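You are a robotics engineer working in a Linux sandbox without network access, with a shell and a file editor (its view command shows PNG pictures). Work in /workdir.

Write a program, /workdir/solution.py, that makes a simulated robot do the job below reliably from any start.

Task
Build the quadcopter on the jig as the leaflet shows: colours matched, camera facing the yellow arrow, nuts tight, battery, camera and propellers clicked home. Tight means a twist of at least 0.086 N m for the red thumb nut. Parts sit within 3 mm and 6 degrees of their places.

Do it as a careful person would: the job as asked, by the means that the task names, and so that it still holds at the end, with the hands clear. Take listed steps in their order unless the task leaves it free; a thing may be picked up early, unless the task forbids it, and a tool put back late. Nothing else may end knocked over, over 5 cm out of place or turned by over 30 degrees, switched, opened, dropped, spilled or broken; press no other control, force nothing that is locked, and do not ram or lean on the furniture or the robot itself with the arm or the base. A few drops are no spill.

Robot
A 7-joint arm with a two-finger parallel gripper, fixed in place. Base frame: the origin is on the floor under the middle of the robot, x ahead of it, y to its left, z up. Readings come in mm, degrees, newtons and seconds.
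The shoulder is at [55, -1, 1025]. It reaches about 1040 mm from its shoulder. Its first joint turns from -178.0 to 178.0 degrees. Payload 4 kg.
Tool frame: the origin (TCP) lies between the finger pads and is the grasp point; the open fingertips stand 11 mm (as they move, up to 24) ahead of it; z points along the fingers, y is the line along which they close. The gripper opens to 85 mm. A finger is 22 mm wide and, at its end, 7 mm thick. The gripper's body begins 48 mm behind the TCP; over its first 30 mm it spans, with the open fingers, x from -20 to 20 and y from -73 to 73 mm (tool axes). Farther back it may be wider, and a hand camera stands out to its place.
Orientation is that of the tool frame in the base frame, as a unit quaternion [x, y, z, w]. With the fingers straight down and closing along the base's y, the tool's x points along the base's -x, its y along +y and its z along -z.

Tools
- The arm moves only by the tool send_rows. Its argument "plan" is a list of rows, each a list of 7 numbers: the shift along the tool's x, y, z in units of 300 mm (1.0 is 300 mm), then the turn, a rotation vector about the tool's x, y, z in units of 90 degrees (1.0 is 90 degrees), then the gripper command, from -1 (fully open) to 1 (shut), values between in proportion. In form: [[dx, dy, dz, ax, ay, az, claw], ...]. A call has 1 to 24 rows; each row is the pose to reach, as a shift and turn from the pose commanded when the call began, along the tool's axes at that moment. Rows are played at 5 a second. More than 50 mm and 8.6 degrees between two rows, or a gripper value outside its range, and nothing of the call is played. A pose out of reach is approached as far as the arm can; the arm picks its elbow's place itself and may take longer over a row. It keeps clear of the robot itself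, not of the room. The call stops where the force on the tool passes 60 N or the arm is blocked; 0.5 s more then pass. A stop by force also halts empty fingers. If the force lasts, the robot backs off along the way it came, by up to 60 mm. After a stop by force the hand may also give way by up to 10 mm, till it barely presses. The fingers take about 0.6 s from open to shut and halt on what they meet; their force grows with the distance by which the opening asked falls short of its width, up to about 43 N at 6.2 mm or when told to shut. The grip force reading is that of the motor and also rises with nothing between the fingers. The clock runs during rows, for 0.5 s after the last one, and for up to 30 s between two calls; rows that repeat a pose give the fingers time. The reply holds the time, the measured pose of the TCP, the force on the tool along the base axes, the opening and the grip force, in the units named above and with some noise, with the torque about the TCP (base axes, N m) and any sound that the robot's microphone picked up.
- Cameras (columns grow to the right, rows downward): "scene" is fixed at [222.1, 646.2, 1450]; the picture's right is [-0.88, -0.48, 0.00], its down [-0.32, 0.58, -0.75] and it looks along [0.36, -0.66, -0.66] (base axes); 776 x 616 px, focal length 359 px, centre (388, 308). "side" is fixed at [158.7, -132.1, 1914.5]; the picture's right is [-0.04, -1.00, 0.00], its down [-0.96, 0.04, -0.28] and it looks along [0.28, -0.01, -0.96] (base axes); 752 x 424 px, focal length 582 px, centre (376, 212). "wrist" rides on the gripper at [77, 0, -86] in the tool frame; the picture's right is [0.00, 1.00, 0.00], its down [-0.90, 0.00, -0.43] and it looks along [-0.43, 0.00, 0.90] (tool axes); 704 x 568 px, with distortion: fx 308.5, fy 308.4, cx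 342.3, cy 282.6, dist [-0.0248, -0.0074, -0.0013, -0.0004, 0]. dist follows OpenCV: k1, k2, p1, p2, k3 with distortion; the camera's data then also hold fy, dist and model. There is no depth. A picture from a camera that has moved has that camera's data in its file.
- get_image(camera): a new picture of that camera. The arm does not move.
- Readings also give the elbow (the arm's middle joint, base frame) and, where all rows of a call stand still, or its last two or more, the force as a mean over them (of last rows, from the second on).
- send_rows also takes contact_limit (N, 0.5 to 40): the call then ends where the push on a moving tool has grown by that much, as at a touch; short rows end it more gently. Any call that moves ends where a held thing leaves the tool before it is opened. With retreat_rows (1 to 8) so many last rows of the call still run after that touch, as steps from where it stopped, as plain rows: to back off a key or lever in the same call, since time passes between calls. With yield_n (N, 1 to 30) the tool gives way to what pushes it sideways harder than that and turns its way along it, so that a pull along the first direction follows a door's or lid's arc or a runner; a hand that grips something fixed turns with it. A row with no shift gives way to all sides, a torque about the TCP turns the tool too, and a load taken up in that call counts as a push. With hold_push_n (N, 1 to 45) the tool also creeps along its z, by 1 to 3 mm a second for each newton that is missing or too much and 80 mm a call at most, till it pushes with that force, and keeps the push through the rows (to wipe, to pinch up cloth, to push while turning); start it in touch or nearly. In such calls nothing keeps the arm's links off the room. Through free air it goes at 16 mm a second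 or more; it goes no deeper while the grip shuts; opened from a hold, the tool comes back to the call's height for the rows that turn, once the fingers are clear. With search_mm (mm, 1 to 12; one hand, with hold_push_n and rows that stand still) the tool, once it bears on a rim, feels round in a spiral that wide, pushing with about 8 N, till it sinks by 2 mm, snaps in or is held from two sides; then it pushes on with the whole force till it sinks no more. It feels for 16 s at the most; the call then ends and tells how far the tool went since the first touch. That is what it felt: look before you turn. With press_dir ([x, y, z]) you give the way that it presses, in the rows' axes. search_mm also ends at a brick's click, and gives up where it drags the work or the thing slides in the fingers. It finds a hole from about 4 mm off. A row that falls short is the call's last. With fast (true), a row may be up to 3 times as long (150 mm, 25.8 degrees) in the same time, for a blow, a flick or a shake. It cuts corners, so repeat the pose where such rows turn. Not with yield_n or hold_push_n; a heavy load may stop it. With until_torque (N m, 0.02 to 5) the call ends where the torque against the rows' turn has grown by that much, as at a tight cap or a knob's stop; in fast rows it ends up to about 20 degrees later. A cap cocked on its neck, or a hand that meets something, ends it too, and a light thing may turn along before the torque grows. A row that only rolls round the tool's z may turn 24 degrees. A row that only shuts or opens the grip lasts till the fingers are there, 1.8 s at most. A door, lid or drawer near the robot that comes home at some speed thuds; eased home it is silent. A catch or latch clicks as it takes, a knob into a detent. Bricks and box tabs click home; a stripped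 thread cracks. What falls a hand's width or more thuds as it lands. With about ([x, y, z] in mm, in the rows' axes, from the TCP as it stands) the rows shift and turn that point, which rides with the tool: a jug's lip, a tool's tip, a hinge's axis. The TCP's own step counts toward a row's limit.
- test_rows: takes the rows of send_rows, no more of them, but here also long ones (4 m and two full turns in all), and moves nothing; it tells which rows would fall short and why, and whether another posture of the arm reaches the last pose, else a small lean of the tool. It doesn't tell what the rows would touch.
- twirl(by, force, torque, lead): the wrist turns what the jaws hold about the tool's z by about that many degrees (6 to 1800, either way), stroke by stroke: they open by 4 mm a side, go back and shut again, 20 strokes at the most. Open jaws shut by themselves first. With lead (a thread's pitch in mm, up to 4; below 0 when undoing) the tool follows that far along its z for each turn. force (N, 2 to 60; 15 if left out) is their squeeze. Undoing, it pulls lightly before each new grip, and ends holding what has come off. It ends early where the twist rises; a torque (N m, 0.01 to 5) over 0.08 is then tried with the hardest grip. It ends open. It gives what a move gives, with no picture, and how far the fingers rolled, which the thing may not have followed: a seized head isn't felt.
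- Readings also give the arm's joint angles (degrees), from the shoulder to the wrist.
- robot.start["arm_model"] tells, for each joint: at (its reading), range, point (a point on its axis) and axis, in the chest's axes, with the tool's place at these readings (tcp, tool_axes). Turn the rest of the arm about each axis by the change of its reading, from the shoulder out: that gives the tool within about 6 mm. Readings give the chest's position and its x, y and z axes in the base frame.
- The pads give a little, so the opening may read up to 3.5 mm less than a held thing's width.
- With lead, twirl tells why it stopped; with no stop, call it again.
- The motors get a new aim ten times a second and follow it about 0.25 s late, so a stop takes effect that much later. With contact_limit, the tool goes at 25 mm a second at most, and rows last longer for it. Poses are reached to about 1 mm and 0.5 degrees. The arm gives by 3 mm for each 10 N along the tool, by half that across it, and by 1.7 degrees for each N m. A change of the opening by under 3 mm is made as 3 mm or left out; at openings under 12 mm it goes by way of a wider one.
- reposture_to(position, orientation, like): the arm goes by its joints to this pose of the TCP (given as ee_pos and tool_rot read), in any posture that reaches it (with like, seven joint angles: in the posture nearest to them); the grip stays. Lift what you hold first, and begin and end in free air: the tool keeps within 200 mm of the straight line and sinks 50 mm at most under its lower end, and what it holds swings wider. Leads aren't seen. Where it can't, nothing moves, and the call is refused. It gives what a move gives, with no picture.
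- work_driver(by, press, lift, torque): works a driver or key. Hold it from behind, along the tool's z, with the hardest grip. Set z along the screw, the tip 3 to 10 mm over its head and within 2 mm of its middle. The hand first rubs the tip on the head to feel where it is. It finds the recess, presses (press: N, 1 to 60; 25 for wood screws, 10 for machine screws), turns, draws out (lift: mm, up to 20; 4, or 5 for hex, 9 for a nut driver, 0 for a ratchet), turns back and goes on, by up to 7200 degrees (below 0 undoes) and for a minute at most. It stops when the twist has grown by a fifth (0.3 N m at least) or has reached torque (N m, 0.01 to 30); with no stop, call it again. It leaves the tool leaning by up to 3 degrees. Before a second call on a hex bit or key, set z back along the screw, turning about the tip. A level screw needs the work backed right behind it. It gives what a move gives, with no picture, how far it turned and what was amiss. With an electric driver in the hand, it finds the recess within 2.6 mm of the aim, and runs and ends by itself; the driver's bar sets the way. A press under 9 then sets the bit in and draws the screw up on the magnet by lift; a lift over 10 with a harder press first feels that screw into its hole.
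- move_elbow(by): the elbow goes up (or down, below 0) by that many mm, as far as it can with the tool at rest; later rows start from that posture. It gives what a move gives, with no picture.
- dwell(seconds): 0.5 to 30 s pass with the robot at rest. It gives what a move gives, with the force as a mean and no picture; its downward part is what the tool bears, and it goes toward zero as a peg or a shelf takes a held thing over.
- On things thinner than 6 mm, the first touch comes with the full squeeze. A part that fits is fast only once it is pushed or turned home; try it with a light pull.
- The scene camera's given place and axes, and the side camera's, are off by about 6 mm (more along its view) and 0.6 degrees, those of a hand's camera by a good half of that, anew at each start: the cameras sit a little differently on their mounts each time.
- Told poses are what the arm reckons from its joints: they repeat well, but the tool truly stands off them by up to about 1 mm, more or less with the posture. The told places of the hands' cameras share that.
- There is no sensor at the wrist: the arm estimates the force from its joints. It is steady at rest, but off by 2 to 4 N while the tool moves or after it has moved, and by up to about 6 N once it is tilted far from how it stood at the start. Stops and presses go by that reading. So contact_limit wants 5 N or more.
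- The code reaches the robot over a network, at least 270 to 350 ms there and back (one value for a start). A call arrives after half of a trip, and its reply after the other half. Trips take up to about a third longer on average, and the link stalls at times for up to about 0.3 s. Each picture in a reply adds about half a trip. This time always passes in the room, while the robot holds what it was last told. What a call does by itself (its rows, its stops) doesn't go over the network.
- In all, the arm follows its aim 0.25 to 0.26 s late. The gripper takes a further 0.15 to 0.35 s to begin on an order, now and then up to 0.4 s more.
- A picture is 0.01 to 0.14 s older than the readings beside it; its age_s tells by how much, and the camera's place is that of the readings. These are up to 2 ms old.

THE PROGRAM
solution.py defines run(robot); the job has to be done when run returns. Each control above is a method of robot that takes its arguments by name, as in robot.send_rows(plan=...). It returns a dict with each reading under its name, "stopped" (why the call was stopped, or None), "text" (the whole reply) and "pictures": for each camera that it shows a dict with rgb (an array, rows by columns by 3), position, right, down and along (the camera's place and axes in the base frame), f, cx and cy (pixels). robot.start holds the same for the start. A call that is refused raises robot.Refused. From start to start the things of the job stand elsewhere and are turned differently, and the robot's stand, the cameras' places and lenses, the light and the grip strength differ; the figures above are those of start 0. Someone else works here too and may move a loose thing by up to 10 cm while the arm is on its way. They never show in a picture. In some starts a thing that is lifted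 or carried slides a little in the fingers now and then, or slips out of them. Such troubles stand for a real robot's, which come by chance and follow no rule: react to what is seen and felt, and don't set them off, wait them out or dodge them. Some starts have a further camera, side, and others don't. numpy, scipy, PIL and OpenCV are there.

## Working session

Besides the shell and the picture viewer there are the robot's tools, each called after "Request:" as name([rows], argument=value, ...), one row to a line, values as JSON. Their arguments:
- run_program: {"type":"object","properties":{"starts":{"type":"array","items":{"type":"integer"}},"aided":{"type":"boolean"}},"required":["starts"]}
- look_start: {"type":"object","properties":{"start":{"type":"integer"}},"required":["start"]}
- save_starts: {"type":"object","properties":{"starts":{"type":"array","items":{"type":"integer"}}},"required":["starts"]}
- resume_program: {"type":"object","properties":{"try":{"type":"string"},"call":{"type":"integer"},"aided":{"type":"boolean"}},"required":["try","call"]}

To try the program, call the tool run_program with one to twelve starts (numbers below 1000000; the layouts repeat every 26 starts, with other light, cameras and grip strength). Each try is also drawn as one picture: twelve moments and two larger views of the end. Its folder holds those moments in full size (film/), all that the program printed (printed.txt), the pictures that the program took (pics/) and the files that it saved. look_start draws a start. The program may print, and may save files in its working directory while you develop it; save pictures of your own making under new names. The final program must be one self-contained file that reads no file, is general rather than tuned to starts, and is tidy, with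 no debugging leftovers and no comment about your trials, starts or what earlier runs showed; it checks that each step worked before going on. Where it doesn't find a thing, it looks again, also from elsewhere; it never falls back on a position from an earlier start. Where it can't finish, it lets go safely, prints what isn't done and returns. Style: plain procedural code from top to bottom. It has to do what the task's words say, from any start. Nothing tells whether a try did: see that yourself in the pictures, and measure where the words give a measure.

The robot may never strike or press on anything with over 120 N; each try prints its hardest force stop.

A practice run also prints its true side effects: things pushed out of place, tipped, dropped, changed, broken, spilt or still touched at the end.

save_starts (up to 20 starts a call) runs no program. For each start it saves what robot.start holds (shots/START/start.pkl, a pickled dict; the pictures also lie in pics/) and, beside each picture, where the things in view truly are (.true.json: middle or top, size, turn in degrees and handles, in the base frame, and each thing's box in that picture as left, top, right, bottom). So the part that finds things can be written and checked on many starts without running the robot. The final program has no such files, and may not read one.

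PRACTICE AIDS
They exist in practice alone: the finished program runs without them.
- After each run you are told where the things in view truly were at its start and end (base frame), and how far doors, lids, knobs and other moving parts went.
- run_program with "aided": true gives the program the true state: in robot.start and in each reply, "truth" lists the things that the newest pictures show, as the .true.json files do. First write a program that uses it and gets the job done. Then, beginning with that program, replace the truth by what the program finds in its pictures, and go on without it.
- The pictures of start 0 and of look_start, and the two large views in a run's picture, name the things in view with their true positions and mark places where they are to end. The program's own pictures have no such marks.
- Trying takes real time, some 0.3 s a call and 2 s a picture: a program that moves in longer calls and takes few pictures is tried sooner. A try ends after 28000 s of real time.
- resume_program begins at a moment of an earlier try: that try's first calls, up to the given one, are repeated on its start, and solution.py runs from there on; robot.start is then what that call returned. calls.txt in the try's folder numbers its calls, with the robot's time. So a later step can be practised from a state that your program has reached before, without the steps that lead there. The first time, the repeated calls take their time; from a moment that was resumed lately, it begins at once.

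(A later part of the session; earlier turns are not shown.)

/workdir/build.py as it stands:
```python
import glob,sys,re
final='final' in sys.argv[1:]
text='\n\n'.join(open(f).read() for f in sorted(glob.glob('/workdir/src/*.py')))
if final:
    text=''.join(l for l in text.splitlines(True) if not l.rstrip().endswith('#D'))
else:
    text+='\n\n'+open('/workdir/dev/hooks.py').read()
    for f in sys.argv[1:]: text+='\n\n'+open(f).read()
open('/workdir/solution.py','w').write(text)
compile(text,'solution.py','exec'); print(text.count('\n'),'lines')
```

```bash
cd /workdir && cat src/h_*.py src/i_*.py
```

```text
# ---------------------------------------------------------------- choosing a grip

LEAST_BITE = 3.2  # mm of a face that the pads must cover, or it springs out of them
FITS = ((9.0, 2.5, 0.0), (5.0, 0.5, 2.0))  # how much wider the fingers open, room beside them, cost


def askew(grip):
    """The grip as it stands before the fingers shut."""
    return dict(grip, tool=grip["skew"] @ grip["tool"])


def slanted(thing):
    """Grips on flat faces with the hand turned about the vertical, so that the thing swings round as the fingers shut."""
    up, grips = thing["pose"][2, :3], []
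    for grip, angle in itertools.product(thing["kind"]["grips"], (-30, -20, -10, 10, 20, 30)):
        if grip["flat"] and grip["tool"][:3, 2] @ up < -0.5:
            pivot, slant = pose(grip["centre"]), np.radians(abs(angle))
            grips.append(dict(grip, skew=pivot @ turn(*angle * up) @ inverse(pivot), cost=grip["cost"] + abs(angle) / 6,
                              slack=(grip["gap"] + 22 * np.sin(slant)) / np.cos(slant) - grip["gap"]))
    return grips


def clash(thing, grip, P, obstacles):
    """What is in the hand's way when it takes or leaves the thing at pose P: a thing, "table" or None."""
    tool = P @ grip["tool"]
    wide, shut = hand_shape(round(grip["open"]), grip["room"]), hand_shape(round(grip["gap"]), grip["room"])
    if lowest(shut, tool) < TABLE + 0.7:
        return "table"
    for shape, T, more in ((wide, tool, [dict(thing, pose=P)]), (shut, tool, []), (wide, tool @ shift(z=-15), []),
                           (hand_shape(round(OPEN)), tool @ shift(z=-HOVER), []), (shut, lifted(tool, 25), [])):
        hit = in_the_way(shape, T, more + obstacles, 0.7)
        if hit:
            return hit
    return None


def over_it(thing, P, obstacles, heights, room):
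    """A loose thing that is in the way when the thing goes straight up from P."""
    loose = [t for t in obstacles if not t["placed"]]
    return next(filter(None, (in_the_way(thing["kind"]["shape"], lifted(P, h), loose, room) for h in heights)), None)


def wood_risk(job, thing, grip, maps):
    """The cost of fingertips that go down over the wooden racks and rests."""
    half, reach = grip["open"] / 2, tip_reach(grip["gap"])
    tips = [(x, side * y, reach) for x in (-12, 0, 12) for y in (grip["gap"] / 2 + 1, half + 8) for side in (-1, 1)]
    points = apply(thing["pose"] @ grip["tool"], tips)
    risky = (points[:, 2] < TABLE + 18.5) & (np.abs(apply(inverse(job.jig["pose"]), points)[:, :2]).max(axis=1) > 126)
    for view, values in maps:
        risky &= ~(sample(values, project(view, apply(inverse(view["pose"]), points))) < 0.5)
    lie = levelled(thing["kind"], thing["pose"])[1]
    under = apply(lie["pose"] @ grip["tool"], tips)[:, 2] < 0.3
    return 3.0 * risky.any() + 4.0 * (risky & under).any()


def plan_grip(job, thing, grips, goals, obstacles, steepest):
    """The best grip that suits both where the thing lies and one of the goals, with that goal; or None."""
    P, held = thing["pose"], np.array([grip["tool"] for grip in grips])
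    tools = [P @ np.array([grip["skew"] for grip in grips]) @ held] + [goal @ held for goal in goals]
    leans = np.degrees(np.arccos(np.clip([-T[:, 2, 2] for T in tools], -1, 1)))
    again = sum((np.linalg.norm((tools[0] - T)[:, :3, 3], axis=1) < 20) & ((tools[0] * T)[:, :3, :3].sum(axis=(1, 2)) > 2.8)
                for T in thing["tried"])
    costs = np.array([grip["cost"] for grip in grips]) + 2.5 * again + leans[0] / 30 + leans[1:] / 12
    costs[(leans[0] > 56) | (leans[1:] > steepest)] = np.inf
    maps = [(view, paint_map(view, "wood")) for view in thing["views"]]

    @functools.lru_cache(maxsize=None)
    def strain(place, index):
        T = tools[place][index]
        if not all(reachable(job, U) for U in (T, T @ shift(z=-HOVER))) or not reachable(job, lifted(T, 30), 0.5):
            return np.inf
        joints = joints_for(job, T)[0]
        return (joints[6] / 150) ** 2 + max(24 - joints[5], 0) / 8

    def variant(index, fit, back):
        grip = grips[index]
        return dict(grip, tool=grip["tool"] @ shift(z=-back), bite=grip["bite"] - back, room=fit[1],
                    open=min(grip["gap"] + grip["slack"] + fit[0], OPEN))

    @functools.lru_cache(maxsize=None)
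    def taking(*choice):
        grip = askew(variant(*choice))
        return np.inf if clash(thing, grip, P, obstacles) else wood_risk(job, thing, grip, maps)

    best, least, budget = None, np.inf, 1500
    for g, index in zip(*np.unravel_index(np.argsort(costs, axis=None), costs.shape)):
        if costs[g, index] >= least or budget < 0:
            break
        bite = grips[index]["bite"]
        backs = np.linspace(0, bite - max(LEAST_BITE + 0.8, 0.45 * bite), 7)
        if strain(0, index) == np.inf or taking(index, FITS[1], backs[-1]) == np.inf or strain(g + 1, index) == np.inf:
            continue
        budget -= 1
        if clash(thing, variant(index, FITS[1], backs[-1]), goals[g], obstacles):
            continue
        for fit, back in itertools.product(FITS, backs):
            cost = costs[g, index] + strain(0, index) + strain(g + 1, index) + fit[2] + 3 * back / bite
            if cost < least and cost + taking(index, fit, back) < least and not clash(thing, variant(index, fit, back), goals[g], obstacles):
                best, least = (variant(index, fit, back), goals[g]), cost + taking(index, fit, back)
    log("plan", thing["name"], least, budget, best and (best[0]["centre"], best[0]["room"], round(lean_of(P @ askew(best[0])["tool"])), round(lean_of(best[1] @ best[0]["tool"])), round(apart(best[0]["skew"], UPRIGHT)[1]), round(best[0]["bite"], 1), apply(inverse(best[0]["tool"]), best[0]["centre"])[0].round(), round(heading(best[0]["tool"][:3, 1]))))  #D
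    return best


def handy(job, T):
    """Whether a thing at this pose stands upright, or lies so that the hand can lean over it from either end."""
    ends = [pose(T[:3, 3]) @ turn(z=heading(T[:3, 2]) + end) @ turn(y=-45) @ turn(x=180) for end in (0, 180)]
    return abs(T[2, 2]) > 0.5 or all(reachable(job, lifted(U, 15), 1.3) for U in ends)


def parking_places(job, thing, lie):
    """Poses on bare table, well within reach, for a thing that has to be put down."""
    points = patch(job.bench, -600, 600, -400, 300, 6)
    bare = shown(job.survey, [paint_map(view, "white") for view in job.survey], points) > 0.7
    taken = [apply(t["pose"], t["kind"]["shape"]["rim"]) for t in others(job, thing)]
    tree = cKDTree(np.vstack([points[~bare]] + taken)[:, :2])
    shape = thing["kind"]["shape"]
    spots = points[bare]
    room = tree.query(spots[:, :2])[0]
    radius = np.linalg.norm((spots - job.shoulder)[:, :2], axis=1)
    slack = 110 if lie["pose"][2, 2] > 0.5 else 45
    costs = (np.linalg.norm(spots - thing["pose"][:3, 3], axis=1) / 6 + np.linalg.norm(spots - job.jig["pose"][:3, 3], axis=1) / 8
             + 3 * np.maximum(0.5 * shape["radius"] + 50 - room, 0) + 3 * np.maximum(np.abs(radius - 545) - slack, 0))
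    places = []
    for _ in range(4):
        spot = spots[costs.argmin()]
        costs[np.linalg.norm(spots - spot, axis=1) < 70] = np.inf
        poses = [pose(spot) @ turn(z=yaw) @ lie["pose"] for yaw in range(0, 360, 15)]
        places += [T for T in poses if handy(job, T) and tree.query(apply(T, shape["corners"])[:, :2])[0].min() > 12]
    return places
# ---------------------------------------------------------------- keeping track of the loose things

SURE, SEEN = 0.5, 0.3  # shares of a thing's outline that lie on edges in the pictures
ANY_HEIGHT = (0, 9, 18, 27, 36)


def around(point, half, pitch=3.0):
    return patch(pose(point), -half, half, -half, half, pitch)


def find(job, thing, views, area, expected=(), any_way=False):
    """Things lie upright, except for those that are at ease on their sides; once dropped, they lie any way on anything."""
    kind = dict(thing["kind"], heights=ANY_HEIGHT) if thing["dropped"] else thing["kind"]
    lies = kind["lies"][:None if any_way or thing["dropped"] or thing["name"] in ("camera", "nut") else 1]
    return locate(kind, views, others(job, thing), area, lies, expected)


def by_label(thing, views, T, rest):
    """The battery's pose, turned about its length so that its top is the face with print, or else one that doesn't show."""
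    label = np.array([(x, y, 14) for x in range(-10, 11, 2) for y in range(-24, 25, 2)])

    def print_on(angle):
        U = T @ turn(y=angle)
        facing = [view for view in views if U[:3, 2] @ unit((view["pose"] - U)[:3, 3]) > 0.3]
        plain = shown(facing, [np.where(view["hidden"], np.nan, likeness(view["rgb"], "blue")) for view in facing], apply(U, label))
        log("label", angle, len(facing), 1 - np.nanmean(plain) if np.isfinite(plain).any() else None)  #D
        return 1 - np.nanmean(plain) if np.isfinite(plain).mean() > 0.5 else 0.25 - 0.01 * (angle % 180 > 0)

    return refine(thing["kind"], views, T @ turn(y=max(range(0, 360, 90), key=print_on)), rest)[0]


def take_stock(job):
    """Finds all loose parts in the pictures of the whole table."""
    area = patch(job.bench, -590, 590, -360, 215, 3.5)
    loose = [thing for thing in job.things if not thing["placed"]]
    for thing in loose:
        thing["pose"] = None
    for thing in loose:
        T, support = find(job, thing, job.survey, area)
        log("stock", thing["name"], support, T is not None and T[:3, 3])  #D
        if support > SEEN:
            thing["pose"] = T


def next_part(job, name):
    """The loose part of this kind that lies nearest to the jig. Looks over the table again if none is known."""
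    for offset_angle in (12, -6, None):
        known = [thing for thing in others(job) if thing["name"] == name and not thing["placed"]]
        if known:
            return min(known, key=lambda thing: apart(thing["pose"], job.jig["pose"])[0] * (not thing["dropped"]))
        if offset_angle is not None:
            set_gap(job, OPEN)
            job.survey = survey(job, offset_angle)
            take_stock(job)
    raise LookupError(f"no {name} is to be seen")


def check_neighbours(job, thing, views):
    for other in others(job, thing):
        seeing = best_views(views, other["pose"][:3, 3], 3)
        if not other["placed"] and apart(other["pose"], thing["pose"])[0] < 150 and len(seeing) > 1:
            T, support = refine(other["kind"], seeing, other["pose"], others(job, other))
            if support < SEEN:
                T, support = find(job, other, views, around(other["pose"][:3, 3], 130))
            if support > SURE + 0.1:
                other["pose"] = T


def inspect(job, thing):
    """Measures where a loose thing lies from close by, and looks farther round if it isn't there."""
    for far, yaw, half in ((175, 0, 130), (175, 70, 130), (290, -60, 230), (175, 0, 130)):
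        point = thing["pose"][:3, 3]
        views = look_at(job, point, far + thing["kind"]["shape"]["radius"] / 3, yaw)
        if not views:
            continue
        T, support = find(job, thing, views, around(point, 15, 2.0), [thing["pose"]])
        if support < SURE + 0.1:
            T, support = find(job, thing, views, around(point, half), [T] if support else [], True)
        log("inspect", thing["name"], support, T is not None and (offset(T, thing["pose"])[:3], T[:3, 3], T[:3, 2]))  #D
        if support > SURE:
            shifted = apart(T, thing["pose"])[0]
            if thing["name"] == "battery":
                T = by_label(thing, views, T, others(job, thing))
            thing["pose"], thing["views"] = T, views
            if shifted < 45 and far < 200:
                check_neighbours(job, thing, views)
                return
    thing["pose"] = None
    raise RuntimeError(f"the {thing['name']} isn't where it was")


# ---------------------------------------------------------------- taking and putting down

def pick_up(job, thing, grip):
    kind, taking = thing["kind"], askew(grip)["tool"]
    travel(job, thing["pose"] @ taking @ shift(z=-HOVER))
    view, rest = look(job), others(job, thing)
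    T, _ = refine(kind, thing["views"] + [view], thing["pose"], rest, (3, 2, 2))
    T = settle(kind, thing["views"] + [view], T, rest, kind["heights"][:1 if thing["dropped"] else None])
    here, support = fit_pose(kind, [view], T, (1, 1, 0.005, 0.01, 0.01, 1), (5, 3, 2), rest)
    log("hover", thing["name"], support, offset(T, thing["pose"]), offset(here, T))  #D
    thing["tried"].append(here @ taking)
    if support < SEEN or np.linalg.norm((here - thing["pose"])[:2, 3]) > 3:
        raise RuntimeError(f"the {thing['name']} has moved")
    thing["pose"], thing["views"] = here, []
    at = lifted(here @ taking, max(TABLE + 0.6 - lowest(hand_shape(round(grip["gap"])), here @ taking), 0))
    set_gap(job, grip["open"])
    move(job, at @ shift(z=-HOVER + 2))
    short = feel_to(job, at)
    if job.reply["stopped"]:
        move(job, job.aim @ shift(z=-0.6))
    deep = short < min(2.0, grip["bite"] - LEAST_BITE)
    if deep:
        set_gap(job, 0)
    log("grip", thing["name"], short, job.gap, grip["gap"], offset(job.tool, at))  #D
    if not deep or not -4 < job.gap - grip["gap"] < 3:
        let_go(job, max(job.gap + 5, grip["open"]))
        raise RuntimeError(f"no grip on the {thing['name']}")
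    in_hand = inverse(job.tool) @ here @ grip["skew"]
    job.held, job.grip, job.in_hand = thing, grip, shift(y=-apply(in_hand, grip["centre"])[1]) @ in_hand
    note_hold(job)
    if feel_to(job, lifted(job.aim, 14), 15) > 4:
        let_go(job, grip["open"])
        raise RuntimeError(f"the {thing['name']} is caught")
    move(job, lifted(job.aim, 16))


def let_go(job, gap):
    """Opens the fingers and draws them back."""
    ease_off(job, 11.0)
    if job.held:
        job.held["pose"] = job.tool @ job.in_hand
        job.held = None
    set_gap(job, gap)
    draw_back(job)


def slid(job, step):
    """The held thing's pose in the tool frame after this step about the grip's middle."""
    pivot = pose(apply(job.as_taken, job.grip["centre"]))
    return nudged(pivot, step) @ inverse(pivot) @ job.as_taken


def note_hold(job):
    """Measures how the thing sits in the fingers, and notes its edges, by which a slide will show."""
    view, shape, camera = look(job), job.held["kind"]["shape"], inverse(job.camera)
    job.as_taken = job.in_hand
    step, support = fit_edges(lambda T, k: outline(view, shape, T), [view], lambda x, k: camera @ slid(job, x),
                              (0.7, 0.1, 0.02, 0.03, 0.03, 0.5), (6, 4, 2, 2))
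    log("hold", job.held["name"], support, step)  #D
    if support < SEEN:
        let_go(job, job.grip["open"])
        raise RuntimeError("the part doesn't sit in the fingers as it should")
    job.in_hand = job.as_taken = slid(job, step)
    job.marks = as_seen(view, outline(view, shape, camera @ job.in_hand), camera @ job.in_hand)


def see_in_hand(job, view):
    """Measures how far the thing has slid since it was taken. Returns whether it is still fit to be put in."""
    def fit(spread, spans):
        found = fit_edges(lambda T, k: job.marks, [view], lambda x, k: inverse(job.camera) @ slid(job, x), spread, spans)
        log("in hand", job.held["name"], found[1], found[0])  #D
        return found

    step, support = fit([0.001] * 6, (2,))
    for spans in ((4, 3, 2), (18, 12, 7, 4, 2, 2)):
        free_step, free_support = fit((1.5, 0.1, 3, 0.3, 5, 1), spans)
        if free_support > support + 0.12:
            step, support = free_step, free_support
    job.in_hand = slid(job, step)
    return support > 0.15 and np.linalg.norm(step[3:]) < 3.5 and job.grip["bite"] - step[2] > LEAST_BITE


def put_down(job, goal):
    """Sets the held thing down on the table, or as near to it as the fingers get."""
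    travel(job, lifted(goal @ inverse(job.in_hand), 25))
    see_in_hand(job, look(job))
    at = goal @ inverse(job.in_hand)
    move(job, lifted(at, 20))
    feel_to(job, lifted(at, TABLE - lowest(job.held["kind"]["shape"], goal) - 1.5))
    let_go(job, job.grip["open"])


def park(job):
    """Sets the held thing down on bare table, the way up that it is."""
    thing, now = job.held, job.tool @ job.in_hand
    thing["pose"] = now
    for goal in sorted(parking_places(job, thing, levelled(thing["kind"], now)[1]), key=lambda T: apart(T, now)[1]):
        tool = goal @ inverse(job.in_hand)
        if reachable(job, tool) and reachable(job, lifted(tool, HOVER)):
            if not in_the_way(hand_shape(round(job.grip["open"])), tool, others(job, thing), 2):
                return put_down(job, goal)
    feel_to(job, lifted(job.aim, TABLE - lowest(thing["kind"]["shape"], now)))
    thing["dropped"] = True
    let_go(job, job.grip["open"])


def set_aside(job, thing, depth=0):
    """Puts a thing on bare table, as near to upright as one grip allows."""
    lies = [lie for lie in thing["kind"]["lies"] if lie["pose"][2, 2] >= thing["pose"][2, 2] - 0.4]
    places = [parking_places(job, thing, lie) for lie in sorted(lies, key=lambda lie: -lie["pose"][2, 2])]
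    for grips, goals, fall in itertools.product((thing["kind"]["grips"], slanted(thing)), places, (0, 3, 6)):
        goal = take(job, thing, grips, [lifted(T, fall) for T in goals], depth) if grips and goals else None
        if goal is not None:
            return put_down(job, goal)
    raise RuntimeError(f"there is no way to move the {thing['name']}")


def take(job, thing, grips, goals, depth=0, steepest=56.0):
    """Picks a thing up so that it can go to one of the goals, and returns that goal; None if no grip suits."""
    rest = others(job, thing)
    plan = plan_grip(job, thing, grips, goals, rest, steepest)
    blocker = over_it(thing, thing["pose"], rest, (4, 9, 15, 22, 30), -1.0)
    if plan:
        blocker = blocker or over_it(thing, plan[1], rest, (0, 10, 20), 3.0)
    else:
        alone = plan_grip(job, thing, grips, goals, [t for t in rest if t["placed"]], steepest)
        if not alone:
            return None
        blocker = blocker or clash(thing, askew(alone[0]), thing["pose"], rest) or clash(thing, *alone, rest)
    if blocker and depth < 2:
        inspect(job, blocker)
        set_aside(job, blocker, depth + 1)
        raise RuntimeError(f"the {blocker['name']} was in the way")
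    if not plan:
        return None
    pick_up(job, thing, plan[0])
    return plan[1]
```

```bash
cd /workdir && cat src/j_*.py; cat dev/r_drops.py; cat dev/hooks.py
```

```text
# ---------------------------------------------------------------- fitting the parts

TWIST = 0.18  # N m, twice what counts as tight
THREAD = 2160  # degrees that a nut turns on its way down
SINK = 0.8  # mm that the fingers may have to go lower than reckoned


def line_up(job, base, seat):
    """Holds the thing over its seat, sees how both really stand, and returns the tool's pose for the seat."""
    travel(job, lifted(base["pose"] @ seat @ inverse(job.in_hand), job.held["kind"]["entry"] + 12))
    view = look(job)
    if not see_in_hand(job, view):
        raise RuntimeError(f"the {job.held['name']} has slid in the fingers")
    error, held = UPRIGHT, dict(job.held, pose=view["tool"] @ job.in_hand)
    for thing in [job.jig] + [base] * (base["name"] in ("plate", "deck")):
        T, support = fit_pose(thing["kind"], [view], error @ thing["pose"], (0.4, 0.4, 0.02, 0.005, 0.005, 0.02), (5, 3, 2),
                              others(job, thing, job.held) + [held])
        log("base", thing["name"], support, offset(T, error @ thing["pose"]))  #D
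        if support > SEEN + 0.1:
            error = T @ inverse(thing["pose"])
    return error @ base["pose"] @ seat @ inverse(job.in_hand)


def lower_onto(job, base, seat):
    """Lowers the held thing until it rests where it should, feeling round for the way in where it doesn't."""
    kind = job.held["kind"]
    job.clicked = False
    for _ in range(2):
        at = line_up(job, base, seat)
        move(job, lifted(at, kind["entry"] + 5))
        feel_to(job, lifted(at, -3))
        log("lowered", job.held["name"], offset(job.tool, at))  #D
        if job.tool[2, 3] - at[2, 3] > kind["proud"] + 2 and not job.clicked:
            press(job, 10, search_mm=3)
            log("searched", job.held["name"], offset(job.tool, at))  #D
        if job.clicked or job.tool[2, 3] - at[2, 3] < min((kind["proud"] + kind["entry"]) / 2, kind["proud"] + 4):
            return
        ease_off(job)
        move(job, lifted(job.aim, at[2, 3] - job.aim[2, 3] + kind["entry"] + 12))
    raise RuntimeError(f"the {job.held['name']} doesn't go in")


def click_home(job):
    """Presses the held thing ever harder until it clicks, and lets go. Returns whether it is home."""
    for force in (12, 22, 33, 45):
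        if not job.clicked:
            press(job, force)
    let_go(job, job.grip["open"])
    return job.clicked


def over_nut(job, point, gap, roll):
    """The upright tool with its fingertips at this point, and the last joint near this angle."""
    poses = [pose(point) @ turn(z=yaw) @ turn(x=180) @ shift(z=-tip_reach(gap)) for yaw in range(0, 360, 10)]
    return min(poses, key=lambda T: abs(joints_for(job, T)[0][6] - roll))


def twirl(job, point, by):
    """Twirls a nut by about this angle, or until it binds for good. Returns how far it went, and whether it binds.

    The fingertips keep their height. They go lower after slipping off the nut, and higher after binding early."""
    way, turned, binds = np.sign(by), 0.0, False
    for _ in range(9):
        set_gap(job, 28)
        goal = over_nut(job, point, 17, 75 * way)
        play(job, sweep(job, job.aim, goal) + [goal])
        reply = take_in(job, job.robot.twirl(by=720 * way, force=15, torque=TWIST if way > 0 else 3 * TWIST, lead=0.2 * way))
        job.aim, job.claw = job.tool, 1 - 2 * job.gap / OPEN
        turned, again, binds = turned + abs(reply["fingers rolled"]), binds, "twist" in (reply["stopped"] or "")
        if turned >= abs(by) or (binds and (again or turned > 0.8 * THREAD)):
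            break
        point = point + UP * 0.7 * (binds - (job.gap < 10))
    return turned, binds


def screw_home(job, goal):
    """Twirls the held nut down its stud, with the fingertips just above the deck's walls. Returns whether it is tight.

    A nut that binds early or never is undone again, so that it can be lifted off."""
    point = np.r_[(job.tool @ job.in_hand)[:2, 3], goal[2, 3] + 2.8]
    ease_off(job)
    job.held["pose"], job.held = goal, None
    turned, binds = twirl(job, point, 2 * THREAD)
    log("twirled", turned, binds)  #D
    tight = binds and turned > 0.65 * THREAD
    if not tight:
        twirl(job, point, -min(turned, THREAD) - 360)
    set_gap(job, 28)
    draw_back(job)
    return tight


def in_views(job, views):
    """The step from where things are held to stand to where these pictures show them, as told by the jig."""
    T, support = fit_pose(job.jig["kind"], views, job.jig["pose"], (1, 1, 0.02, 0.005, 0.005, 0.05), (6, 4, 2, 2), others(job, job.jig))
    log("jig", support, offset(T, job.jig["pose"])[[0, 1, 5]])  #D
    return T @ inverse(job.jig["pose"]) if support > SEEN + 0.1 else UPRIGHT


def follow(job, thing, views, error):
    """Notes how a fitted part stands within its play."""
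    T, support = fit_pose(thing["kind"], views, error @ thing["pose"], (1, 1, 0.02, 0.005, 0.005, 0.5), (6, 4, 2, 2), others(job, thing))
    log("follow", thing["name"], support, offset(inverse(error) @ T, thing["pose"])[[0, 1, 5]])  #D
    if support > SEEN + 0.1:
        thing["pose"] = inverse(error) @ T
    return support


def is_off(thing, T, place):
    off = offset(T, place)
    return np.linalg.norm(off[:3]) > 2.8 or np.linalg.norm(off[3:5]) > 4 or (abs(off[5]) > 5 and thing["name"] != "nut")


def sits(job, thing, base, seat):
    """Looks whether a part is in its place, and notes how it and its bearer stand."""
    views = look_at(job, thing["pose"][:3, 3])
    error = in_views(job, views)
    if base is not job.jig:
        follow(job, base, views, error)
    thing["pose"] = base["pose"] @ seat
    follow(job, thing, views, error)
    T, support = refine(thing["kind"], views, error @ thing["pose"], others(job, thing))
    log("seated", thing["name"], support, offset(T, error @ base["pose"] @ seat))  #D
    return support > SEEN and not is_off(thing, T, error @ base["pose"] @ seat)


def check_work(job):
    """After a mishap over the unscrewed frame: takes a part that is clearly elsewhere, and all later ones, for loose again."""
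    views = look_at(job, job.jig["pose"][:3, 3], 230)
    error = in_views(job, views)
    for index, part in enumerate(job.fitted[1:], 1):
        support = follow(job, dict(part), views, error)
        if support < SURE:
            T, elsewhere = locate(dict(part["kind"], heights=ANY_HEIGHT), views, others(job, part), around(part["pose"][:3, 3], 60),
                                  part["kind"]["lies"][:1], [part["pose"]])
            log("check", part["name"], support, elsewhere, T is not None and offset(T, part["pose"]))  #D
            if elsewhere > max(support + 0.2, SURE) and is_off(part, T, error @ part["pose"]):
                part["pose"] = T
                for thing in job.fitted[index:]:
                    thing["placed"], thing["dropped"] = False, True
                del job.fitted[index:]
                return


def recover(job, height):
    """Leaves the hand empty and clear of the work."""
    for _ in range(2):
        try:
            ease_off(job)
            if job.held:
                park(job)
            play(job, line(job.aim, raised(job, job.aim, TABLE + height)))
            return
        except (RuntimeError, job.robot.Refused) as trouble:
            print("While letting go:", trouble)


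def fit_part(job, name, base, seat):
    """Brings a part of this kind to its seat, given in the frame of the part that bears it, and makes it fast."""
    if "propeller" in name:
        views = look_at(job, (base["pose"] @ seat)[:3, 3])
        follow(job, base, views, in_views(job, views))
    thing = next_part(job, name)
    kind = thing["kind"]
    inspect(job, thing)
    goals = [lifted(base["pose"] @ seat @ turn(z=angle), -SINK) for angle in range(0, 360, max(kind["period"], 30))]
    goal = take(job, thing, kind["grips"], goals, 0, 21.0 if name == "nut" else 56.0)
    if goal is None:
        return set_aside(job, thing)
    goal = lifted(goal, SINK)
    lower_onto(job, base, inverse(base["pose"]) @ goal)
    if kind["proud"]:
        home = screw_home(job, goal) if name == "nut" else click_home(job)
    else:
        let_go(job, job.grip["open"])
        home = sits(job, thing, base, seat)
    thing["placed"], thing["dropped"] = home, not home
    if not home:
        raise RuntimeError(f"the {name} isn't home")
    job.fitted.append(thing)
    if kind["proud"] and not sits(job, thing, base, seat):
        print(f"The {name} is fast, but the pictures don't bear out its place.")


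# ---------------------------------------------------------------- the job

PARTS = (("green propeller", 2), ("orange propeller", 2), ("green arm", 2), ("orange arm", 2), ("battery", 1),
         ("nut", 4), ("deck", 1), ("plate", 1), ("camera", 1))
COLOURS = ("green", "orange") * 2
# The leaflet's steps: the part, the step whose part bears it (0 is the jig), and its seat there.
STEPS = ([("plate", 0, shift(z=10.35))]
         + [(colour + " arm", 1, turn(z=angle) @ shift(76, 0, 3)) for angle, colour in zip(CORNERS, COLOURS)]
         + [("deck", 1, shift(z=8))]
         + [("nut", 6, turn(z=angle) @ shift(STUD_RADIUS, 0, 10)) for angle in CORNERS]
         + [("battery", 6, shift(0, -12, 16.1)), ("camera", 6, shift(0, 55, 17.4))]
         + [(colour + " propeller", 2 + i, shift(MOTOR_X, 0, 27.4)) for i, colour in enumerate(COLOURS)])


def set_up(job):
    for offset_angle in (0, 12, -6):
        try:
            find_bench(job, survey(job, offset_angle))
            break
        except (RuntimeError, job.robot.Refused) as trouble:
            print("Looking again:", trouble)
            job.jig = None
    else:
        raise LookupError("the jig and its leaflet aren't to be seen")
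    job.things += [{"name": name, "kind": job.kit[name], "pose": None, "placed": False, "dropped": False, "tried": [], "views": []}
                   for name, count in PARTS for _ in range(count)]
    take_stock(job)


def build(job):
    job.fitted, tries, mishap = [job.jig], [0] * len(STEPS), False
    while len(job.fitted) <= len(STEPS):
        step = len(job.fitted) - 1
        name, bearer, seat = STEPS[step]
        tries[step] += 1
        if tries[step] > 14:
            raise LookupError(f"the {name} can't be fitted")
        try:
            if mishap:
                mishap = False
                check_work(job)
            else:
                fit_part(job, name, job.fitted[bearer], seat)
                log("STEP", len(job.fitted) - 1, name, truth_of(job, name))  #D
        except (RuntimeError, job.robot.Refused) as trouble:
            print("Trying again:", trouble)
            log("TROUBLE", trouble)  #D
            unscrewed = all(thing["name"] != "nut" for thing in job.fitted)
            mishap = step > 0 and unscrewed and apart(job.tool, job.jig["pose"])[0] < 190
            recover(job, 60)


def run(robot):
    job = start_job(robot)
    try:
        set_up(job)
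        build(job)
        print("The quadcopter is built.")
    except (RuntimeError, LookupError, robot.Refused) as trouble:
        print(f"Not done: {trouble}. Not fitted:", ", ".join(thing["name"] for thing in job.things if not thing["placed"]))
    recover(job, 180)
# test harness: lets go of some carried parts on the way, to exercise the recovery
import sys as _sys
_rows_for, _DROPS = rows_for, {}
def rows_for(job, path):
    rows = _rows_for(job, path)
    f = _sys._getframe(2)
    if job.held and f.f_code.co_name == 'travel' and len(rows) >= 5 and f.f_back.f_code.co_name == 'line_up':
        rng = _DROPS.setdefault('rng', np.random.default_rng(int(abs(job.robot.start['ee_pos'][0]) * 10 + abs(job.camera[0, 3]) * 1000)))
        if id(job.held) not in _DROPS and rng.random() < 0.33:
            _DROPS[id(job.held)] = 1
            k = rng.integers(0, len(rows) - 3)
            for r in rows[k:k + 3]: r[6] = float(1 - 2 * min(job.gap + 12, OPEN) / OPEN)
            log('DROP', job.held['name'], k, len(rows), (path[k] @ job.in_hand)[:3, 3], apply(inverse(job.jig['pose']), (path[k] @ job.in_hand)[:3, 3]))
    return rows
# dev-only helpers, appended to solution.py by build.py
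import pickle, time, traceback, os
np.set_printoptions(precision=2, suppress=True, linewidth=220)
_LOG = {}
def log(*a):
    if 'f' not in _LOG: _LOG['f'] = open('log.txt', 'w')
    print(*[round(float(x), 2) if isinstance(x, (float, np.floating)) else x for x in a], file=_LOG['f'], flush=True)
_STD = ('stopped','text','clock','ee_pos','tool_rot','contact_force','moment','finger_gap','gripper_force','joint angles','elbow',"joints allow a turn about the tool's z of",'chest position','chest axes','pictures','arm_model','truth')
def log_reply(job, r):
    import sys
    f = sys._getframe(2); names = []
    while f and len(names) < 3: names.append(f.f_code.co_name); f = f.f_back
    _LOG['n'] = _LOG.get('n', -1) + 1
    log('   .', _LOG['n'], '<'.join(n for n in names if n != 'play'), r['clock'], r['ee_pos'], 'F', r['contact_force'], 'gap', r['finger_gap'], r['gripper_force'], 'q', [round(q) for q in r['joint angles']], (r.get('stopped') or '').replace('the force on the tool changed by as much as was asked; the commanded pose now lies on the row\'s line, as far along as the tool got','touch'), {k: v for k, v in r.items() if k not in _STD and k != 'mean force' and not k.startswith(('stopped','out of reach','stops so'))} or '')
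def log_view(job, view):
    _LOG['n'] += 1; view['n'] = _LOG['n']
    _LOG.setdefault('views', {})[view['n']] = dict(gap=view['gap'], tool=view['tool'], things=[(t['name'], t['pose'], t.get('placed')) for t in job.things], held=job.held and job.held['name'], in_hand=job.in_hand)
    log('   pic', view['n']); dump(job)
def dump(job):
    pickle.dump(dict(camera=job.camera, told_camera=job.told_camera, shoulder=job.shoulder, views=_LOG.get('views'), things=[(t['name'], t['pose'], t.get('placed')) for t in job.things]), open('state.pkl', 'wb'))
DEBUG = []
def truth_of(job, name): return round(time.time() - _LOG.setdefault('t0', time.time())), round(time.process_time())
def save_job(job, name):
    d = dict(vars(job)); d.pop('robot'); d.pop('kit'); d['n'] = _LOG['n']
    d['survey'] = [dict(v, rgb=np.float16(v['rgb']), paints={}) for v in job.survey]
    for t in job.things: t['views'] = []
    pickle.dump(d, open(name + '.job', 'wb')); log('SAVED', name, _LOG['n'])
def load_job(robot, path):
    import glob
    d = pickle.load(open(glob.glob('/workdir/runs/' + path + '.job')[0], 'rb')); job = SimpleNamespace(robot=robot, kit=make_kit(), **d)
    for v in job.survey: v['rgb'] = np.float32(v['rgb'])
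    for t in job.things: t['kind'] = job.kit[t['name']]
    _LOG['n'] = 0; job.clicked = False
    return job
```

```bash
cd /workdir && ls runs | tail -30; cat dev/lg.py; python dev/lg.py 026 141 | grep -n -E "battery" | head -70 | cut -c1-260
```

```text
024_start116
024_start118
024_start122
024_start123
024_start124
024_start127
025_start130
025_start131
025_start134
025_start136
025_start138
025_start141
025_start142
025_start145
025_start146
025_start152
025_start153
025_start154
026_start130
026_start131
026_start134
026_start136
026_start138
026_start141
026_start142
026_start145
026_start146
026_start152
026_start153
026_start154
import sys,re,glob
# lg.py RUN START [from to] : whole log between call numbers, else the summary lines
f=glob.glob(f'/workdir/runs/{sys.argv[1]}_start{sys.argv[2]}/log.txt')[0]
a,b=(int(sys.argv[3]),int(sys.argv[4])) if len(sys.argv)>4 else (0,10**9)
full=len(sys.argv)>4 and len(sys.argv)==5; pat=sys.argv[-1] if len(sys.argv) in(4,6) else None
n=0
for l in open(f):
    m=re.match(r'   (\.|pic) (\d+)',l)
    if m: n=int(m.group(2))
    if not a<=n<=b: continue
    l=re.sub(r'array\(|np\.float64\(','',l.strip()); l=re.sub(r' +',' ',l).replace('[ ','[').replace(', ',' ')
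    l=re.sub(r'(\.\d)\d+',r'\1',l) if not m and not re.match(r'(in hand|stock|inspect|hover|seated|base)',l) else l
    l=re.sub(r"\{'stops so.*|the force on the tool changed by.*",'',l)
    if m:
        if full or (pat and re.search(pat,l)): print(l[:190])
    elif not pat or re.search(pat,l): print(n,l[:150])
11:43 stock battery 0.73 [458.47 705.79 754.56]
140:276 stock battery 0.74 [458.72 705.85 753.58]
230:491 stock battery 0.68 [458.53 706.05 754.08]
250:537 inspect battery 0.67 ([0.81 0.87 0.25]) [459.35 706.92 754.33]) [0. 0. 1.]))
255:537 plan battery inf 1500 None
256:537 plan battery inf 1500 None
257:537 plan battery inf 1500 None
258:537 plan battery inf 1500 None
259:537 plan battery inf 1500 None
260:537 plan battery inf 1500 None
261:537 plan battery inf 1500 None
262:537 plan battery inf 1500 None
263:537 plan battery 10.1 1011 ((0 0 0) 2.5 25 25 30 14.0) -0.0) -90)
264:539 hover battery 0.87 [-0.01 0.11 -1.19 -0. -0. 0.11] [0.06 0.04 0. -0. -0. -0.03]
265:543 grip battery 0.4 74.1 68 [-0.1 -0.2 0.6 -0.1 -0.2 -0. ]
266:545 TROUBLE no grip on the battery
267:551 inspect battery 0.59 ([0.29 -0.07 0.35]) [459.75 706.99 753.45]) [-0. -0. -1.]))
272:551 plan battery inf 1500 None
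273:551 plan battery inf 1500 None
274:551 plan battery inf 1500 None
275:551 plan battery inf 1500 None
276:551 plan battery inf 1500 None
277:551 plan battery inf 1500 None
278:551 plan battery inf 1500 None
279:551 plan battery inf 1500 None
280:551 plan battery 12.6 873 ((0 0 0) 2.5 25 25 30 14.0) -0.0) 90)
281:553 hover battery 0.49 [-0.04 0.09 -0.35 0. 0. 0.01] [0.44 0.33 0. -0. 0. -0.01]
282:557 grip battery -0.4 74.1 68 [-0.2 -0.5 -0.3 0.1 0.1 0.0]
283:559 TROUBLE no grip on the battery
284:565 inspect battery 0.61 ([-0.14 -0.95 0.19]) [460.  706.46 753.29]) [0. 0. 1.]))
289:565 plan battery inf 1500 None
290:565 plan battery inf 1500 None
291:565 plan battery inf 1500 None
292:565 plan battery inf 1500 None
293:565 plan battery inf 1500 None
294:565 plan battery inf 1500 None
295:565 plan battery inf 1500 None
296:565 plan battery inf 1500 None
297:565 plan battery 14.1 1147 ((0 0 0) 2.5 40 40 20 8.9) -0.0) 90)
298:568 hover battery 0.72 [-0.14 0.05 -0.19 -0. 0. -0.06] [-0.02 1.15 0. 0. 0. 0.31]
299:572 grip battery 0.1 71.6 68 [0.2 1.0 3.3 0.2 0.0 -0.0]
300:574 TROUBLE no grip on the battery
301:581 inspect battery 0.7 ([-0.19 1.44 -0.09]) [459.66 709.09 753.01]) [0. -0. 1.]))
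306:581 plan battery inf 1500 None
307:581 plan battery inf 1500 None
308:581 plan battery inf 1500 None
309:581 plan battery inf 1500 None
310:581 plan battery inf 1500 None
311:581 plan battery inf 1500 None
312:581 plan battery inf 1500 None
313:581 plan battery inf 1500 None
314:581 plan battery 14.6 935 ((0 0 0) 2.5 20 20 30 12.7) -0.0) -90)
315:583 hover battery 0.92 [-0.24 -0.08 0.07 -0. -0. -0.03] [-0.09 -0.24 -0. -0. 0. 0.09]
316:587 grip battery -0.3 73.5 68 [-0.0 -0.0 1.0 -0.0 -0. -0.2]
317:589 TROUBLE no grip on the battery
318:595 inspect battery 0.61 ([0.03 0.12 0.03]) [459.37 708.89 753.13]) [0. -0. 1.]))
323:595 plan battery inf 1500 None
324:595 plan battery inf 1500 None
325:595 plan battery inf 1500 None
326:595 plan battery inf 1500 None
327:595 plan battery inf 1500 None
328:595 plan battery inf 1500 None
329:595 plan battery inf 1500 None
330:595 plan battery inf 1500 None
331:595 plan battery 15.2 1100 ((0 0 0) 2.5 35 35 30 14.0) 0.0) 90)
332:599 hover battery 0.58 [-0.18 0.04 -0.03 -0. -0. 0.07] [1.14 1.69 0. -0. 0. -0.06]
333:603 grip battery -0.2 74.1 68 [0.3 -0.3 0.8 -0.0 0.1 0.0]
334:605 TROUBLE no grip on the battery
335:612 inspect battery 0.72 ([-0.93 -1.8  0.19]) [459.41 708.81 753.29]) [0. 0. 1.]))
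340:612 plan battery inf 1500 None
```

```bash
cd /workdir && python dev/lg.py 026 141 537 552 | cut -c1-200; python dev/show.py 026 141 535 537 539 549 c=2; cat dev/show.py | head -40
```

```text
pic 537
537 inspect battery 0.67 ([0.81 0.87 0.25]) [459.35 706.92 754.33]) [0. 0. 1.]))
537 label 0 2 0.8
537 label 90 0 None
537 label 180 0 None
537 label 270 0 None
537 plan battery inf 1500 None
537 plan battery inf 1500 None
537 plan battery inf 1500 None
537 plan battery inf 1500 None
537 plan battery inf 1500 None
537 plan battery inf 1500 None
537 plan battery inf 1500 None
537 plan battery inf 1500 None
537 plan battery 10.1 1011 ((0 0 0) 2.5 25 25 30 14.0) -0.0) -90)
. 538 travel<pick_up 1652.0 [445.2 687.2 807.0] F [-1.6 -2.4 0.0] gap 85.2 0.0 q [59 63 -7 52 13 41 -15]
pic 539
539 hover battery 0.87 [-0.01 0.11 -1.19 -0. -0. 0.11] [0.06 0.04 0. -0. -0. -0.03]
. 540 set_gap<pick_up<take 1653.8 [445.0 687.1 806.9] F [-1.7 -2.4 -0.1] gap 85.2 0.1 q [59 63 -7 53 13 40 -15]
. 541 move<pick_up 1654.8 [445.8 688.1 803.1] F [-1.7 -2.0 0.7] gap 85.2 0.1 q [59 63 -6 52 13 40 -15]
. 542 feel_to<pick_up 1657.8 [455.0 700.8 769.7] F [-0.9 -0.7 2.3] gap 85.2 0.1 q [60 68 -6 47 13 41 -14]
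. 543 set_gap<pick_up<take 1659.8 [454.9 700.7 769.9] F [-1.2 -0.6 2.4] gap 74.1 42.0 q [60 68 -6 47 13 41 -14]
543 grip battery 0.4 74.1 68 [-0.1 -0.2 0.6 -0.1 -0.2 -0. ]
. 544 set_gap<let_go<pick_up 1661.2 [454.9 700.7 769.8] F [-0.9 -0.5 2.1] gap 85.2 0.2 q [60 68 -6 47 13 41 -14]
. 545 draw_back<let_go 1662.3 [444.6 686.1 804.1] F [-0.2 -0.8 -0.8] gap 85.2 0.1 q [60 63 -6 53 13 40 -15]
545 TROUBLE no grip on the battery
. 546 recover<build 1663.5 [441.6 683.2 815.9] F [0.5 -1.0 -0.1] gap 85.2 0.1 q [60 61 -6 54 13 41 -15]
. 547 set_gap<look_at<inspect 1664.6 [441.8 683.2 816.2] F [0.5 -1.1 -0.3] gap 85.2 0.1 q [60 61 -6 54 13 41 -15]
. 548 travel<look_from 1666.3 [383.0 683.1 833.6] F [-1.1 -0.3 0.1] gap 85.2 0.1 q [62 56 -8 62 14 37 -14]
pic 549
. 550 travel<look_from 1668.7 [479.0 628.6 831.6] F [-2.6 -1.6 1.1] gap 85.2 0.0 q [50 57 -13 62 13 37 -2]
pic 551
551 inspect battery 0.59 ([0.29 -0.07 0.35]) [459.75 706.99 753.45]) [-0. -0. -1.]))
551 label 0 0 None
551 label 90 0 None
551 label 180 2 0.8
551 label 270 0 None
551 plan battery inf 1500 None
551 plan battery inf 1500 None
551 plan battery inf 1500 None
551 plan battery inf 1500 None
551 plan battery inf 1500 None
551 plan battery inf 1500 None
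551 plan battery inf 1500 None
551 plan battery inf 1500 None
551 plan battery 12.6 873 ((0 0 0) 2.5 25 25 30 14.0) -0.0) 90)
. 552 travel<pick_up 1676.9 [445.9 688.9 809.7] F [0.4 -0.3 0.4] gap 85.2 0.1 q [59 63 -6 52 13 41 -14]
# show.py RUN START n1 n2 ... : pictures with the believed outlines -> view/a.png
import sys; sys.path.insert(0,'/workdir/dev')
from offline import *
job=load(sys.argv[1],sys.argv[2]); a=sys.argv[3:]; raw='raw' in a; box=None; cols=3
for x in a:
    if x.startswith('box='): box=tuple(map(int,x[4:].split(',')))
    if x.startswith('c='): cols=int(x[2:])
ims=[]
for n in [int(x) for x in a if x.isdigit()]:
    v=pic(job,n); cam=inverse(v['pose'])
    items=[(t['kind']['shape'],cam@t['pose']) for t in v['things'] if t['pose'] is not None and t['name'] not in('jig','leaflet') and not (t['name']==v['held'] and not t['placed']) and np.linalg.norm((cam@t['pose'])[:3,3])<300]
    if v['held']: items.append((KIT[v['held']]['shape'],inverse(job.camera)@v['in_hand']))
    b=box or (0,0,704,568)
    im=draw(v,[] if raw else items,1300/cols/(b[2]-b[0]),box=b); cv2.putText(im,str(n),(4,16),0,0.6,(0,0,255),2); ims.append(im)
mont(ims,'view/a.png',cols)
```

View /workdir/view/a.png

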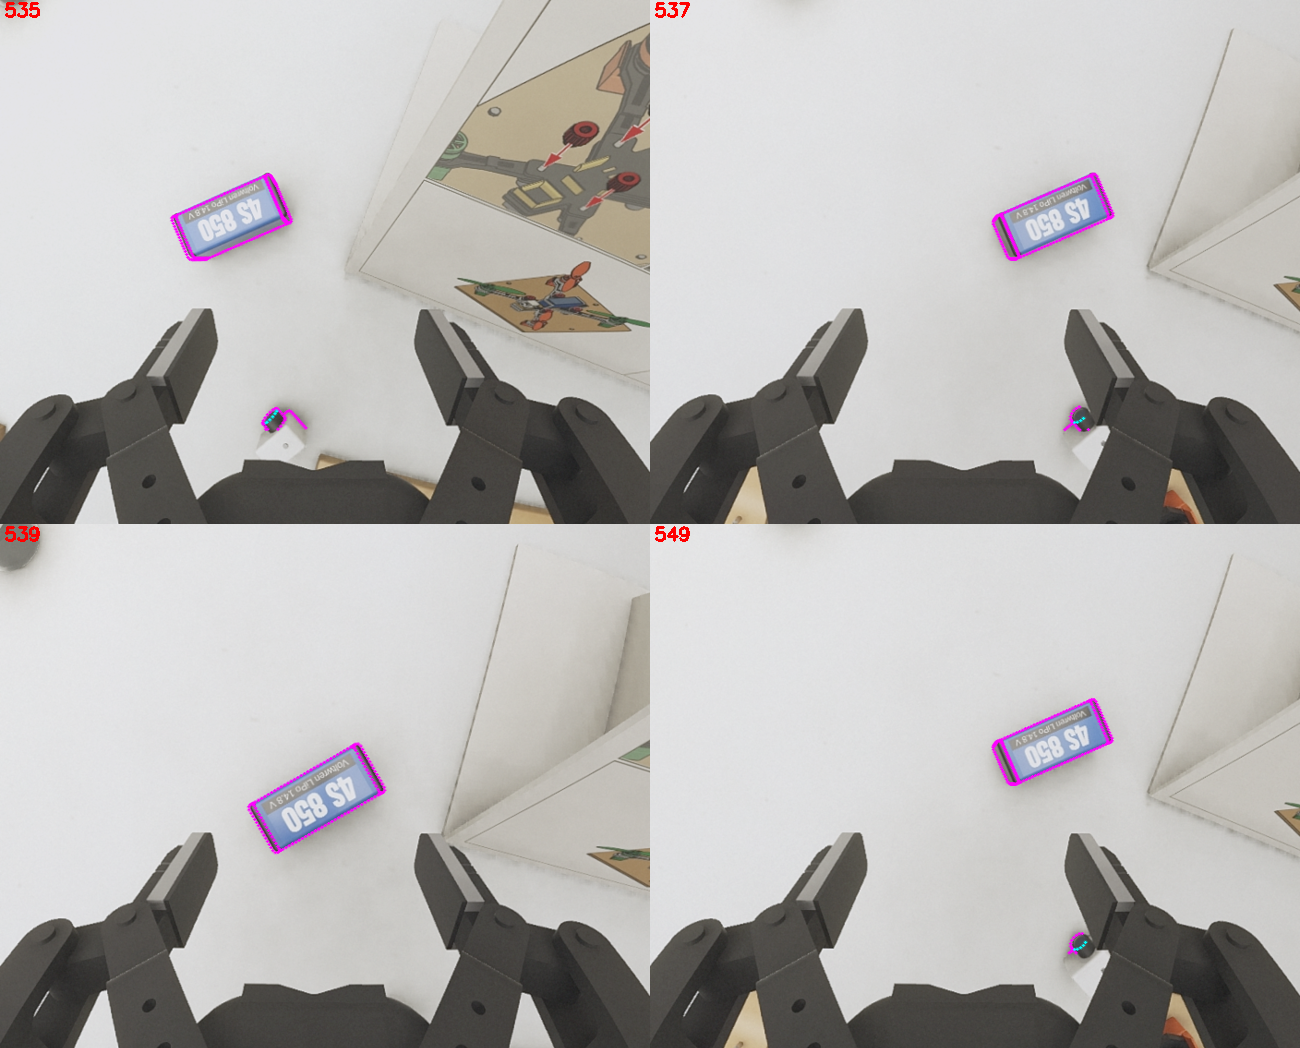

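```bash
cd /workdir && for s in 134 153 142; do echo "=== $s"; python dev/lg.py 026 $s "DROP|TROUBLE" | cut -c1-150 | head -32; done
```

```text
=== 134
117 DROP orange arm 1 18 [437.5 83.3 800.0] [278.3 23.6 50.2 ]
119 TROUBLE the orange arm slipped out of the fingers
184 DROP green arm 2 6 [507.9 -224.9 800.0] [-29.7 -47.7 50.2 ]
186 TROUBLE the green arm slipped out of the fingers
229 TROUBLE the green arm isn't home
275 DROP orange arm 9 18 [633.6 63.5 800.0] [259.2 -172.4 50.2 ]
277 TROUBLE the orange arm slipped out of the fingers
316 TROUBLE the orange arm has slid in the fingers
367 DROP deck 12 17 [497.3 -249.7 819.8] [-54.6 -37.3 70.0]
369 TROUBLE the deck slipped out of the fingers
611 DROP camera 5 18 [561.2 48.5 829.1] [243.9 -100.1 79.2]
613 TROUBLE the camera slipped out of the fingers
637 TROUBLE the camera has moved
645 TROUBLE the camera has moved
653 TROUBLE the camera has moved
661 TROUBLE the camera has moved
669 TROUBLE the camera has moved
677 TROUBLE the camera has moved
685 TROUBLE the camera has moved
693 TROUBLE the camera has moved
701 TROUBLE the camera has moved
709 TROUBLE the camera has moved
717 TROUBLE the camera has moved
725 TROUBLE the camera has moved
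733 TROUBLE the camera has moved
=== 153
59 DROP plate 0 8 [391.0 -262.6 798.2] [-217.1 69.7 48.5]
61 TROUBLE the plate slipped out of the fingers
129 TROUBLE the nut was in the way
176 DROP orange arm 4 18 [383.6 173.6 800.1] [219.1 75.0 50.4]
178 TROUBLE the orange arm slipped out of the fingers
304 DROP nut 3 9 [493.2 -9.4 807.0] [35.5 -33.6 57.3]
306 TROUBLE the nut slipped out of the fingers
322 TROUBLE there is no way to move the nut
333 TROUBLE there is no way to move the nut
344 TROUBLE there is no way to move the nut
355 TROUBLE there is no way to move the nut
367 TROUBLE there is no way to move the nut
381 TROUBLE there is no way to move the nut
413 TROUBLE the deck was in the way
496 TROUBLE the orange arm was in the way
517 TROUBLE the part doesn't sit in the fingers as it should
554 TROUBLE the nut was in the way
=== 142
115 DROP orange arm 14 18 [453.3 -103.2 800.0] [141.1 6.2 50.3]
117 TROUBLE the orange arm slipped out of the fingers
169 DROP green arm 14 18 [542.7 -190.5 800.0] [53.5 -82.9 50.3]
171 TROUBLE the green arm slipped out of the fingers
232 TROUBLE the nut was in the way
248 DROP orange arm 2 18 [593.7 169.2 800.0] [413.2 -134.7 50.3]
250 TROUBLE the orange arm slipped out of the fingers
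275 TROUBLE the orange arm isn't where it was
370 DROP nut 7 18 [429.9 -226.6 807.2] [17.7 29.9 57.6 ]
372 TROUBLE the nut slipped out of the fingers
388 TROUBLE there is no way to move the nut
399 TROUBLE there is no way to move the nut
405 TROUBLE there is no way to move the nut
416 TROUBLE there is no way to move the nut
422 TROUBLE there is no way to move the nut
474 TROUBLE the arm stopped on its way: None
795 DROP green propeller 0 16 [310.8 -565.8 804. ] [-321.1 149.7 54.3]
797 TROUBLE the green propeller slipped out of the fingers
824 TROUBLE the green propeller isn't where it was
887 TROUBLE the orange propeller was in the way
906 TROUBLE no grip on the green propeller
927 TROUBLE no grip on the green propeller
948 TROUBLE no grip on the green propeller
969 TROUBLE no grip on the green propeller
990 TROUBLE no grip on the green propeller
1011 TROUBLE no grip on the green propeller
1031 TROUBLE no grip on the green propeller
1052 TROUBLE no grip on the green propeller
1072 TROUBLE no grip on the green propeller
1092 TROUBLE no grip on the green propeller
1111 TROUBLE no grip on the green propeller
```

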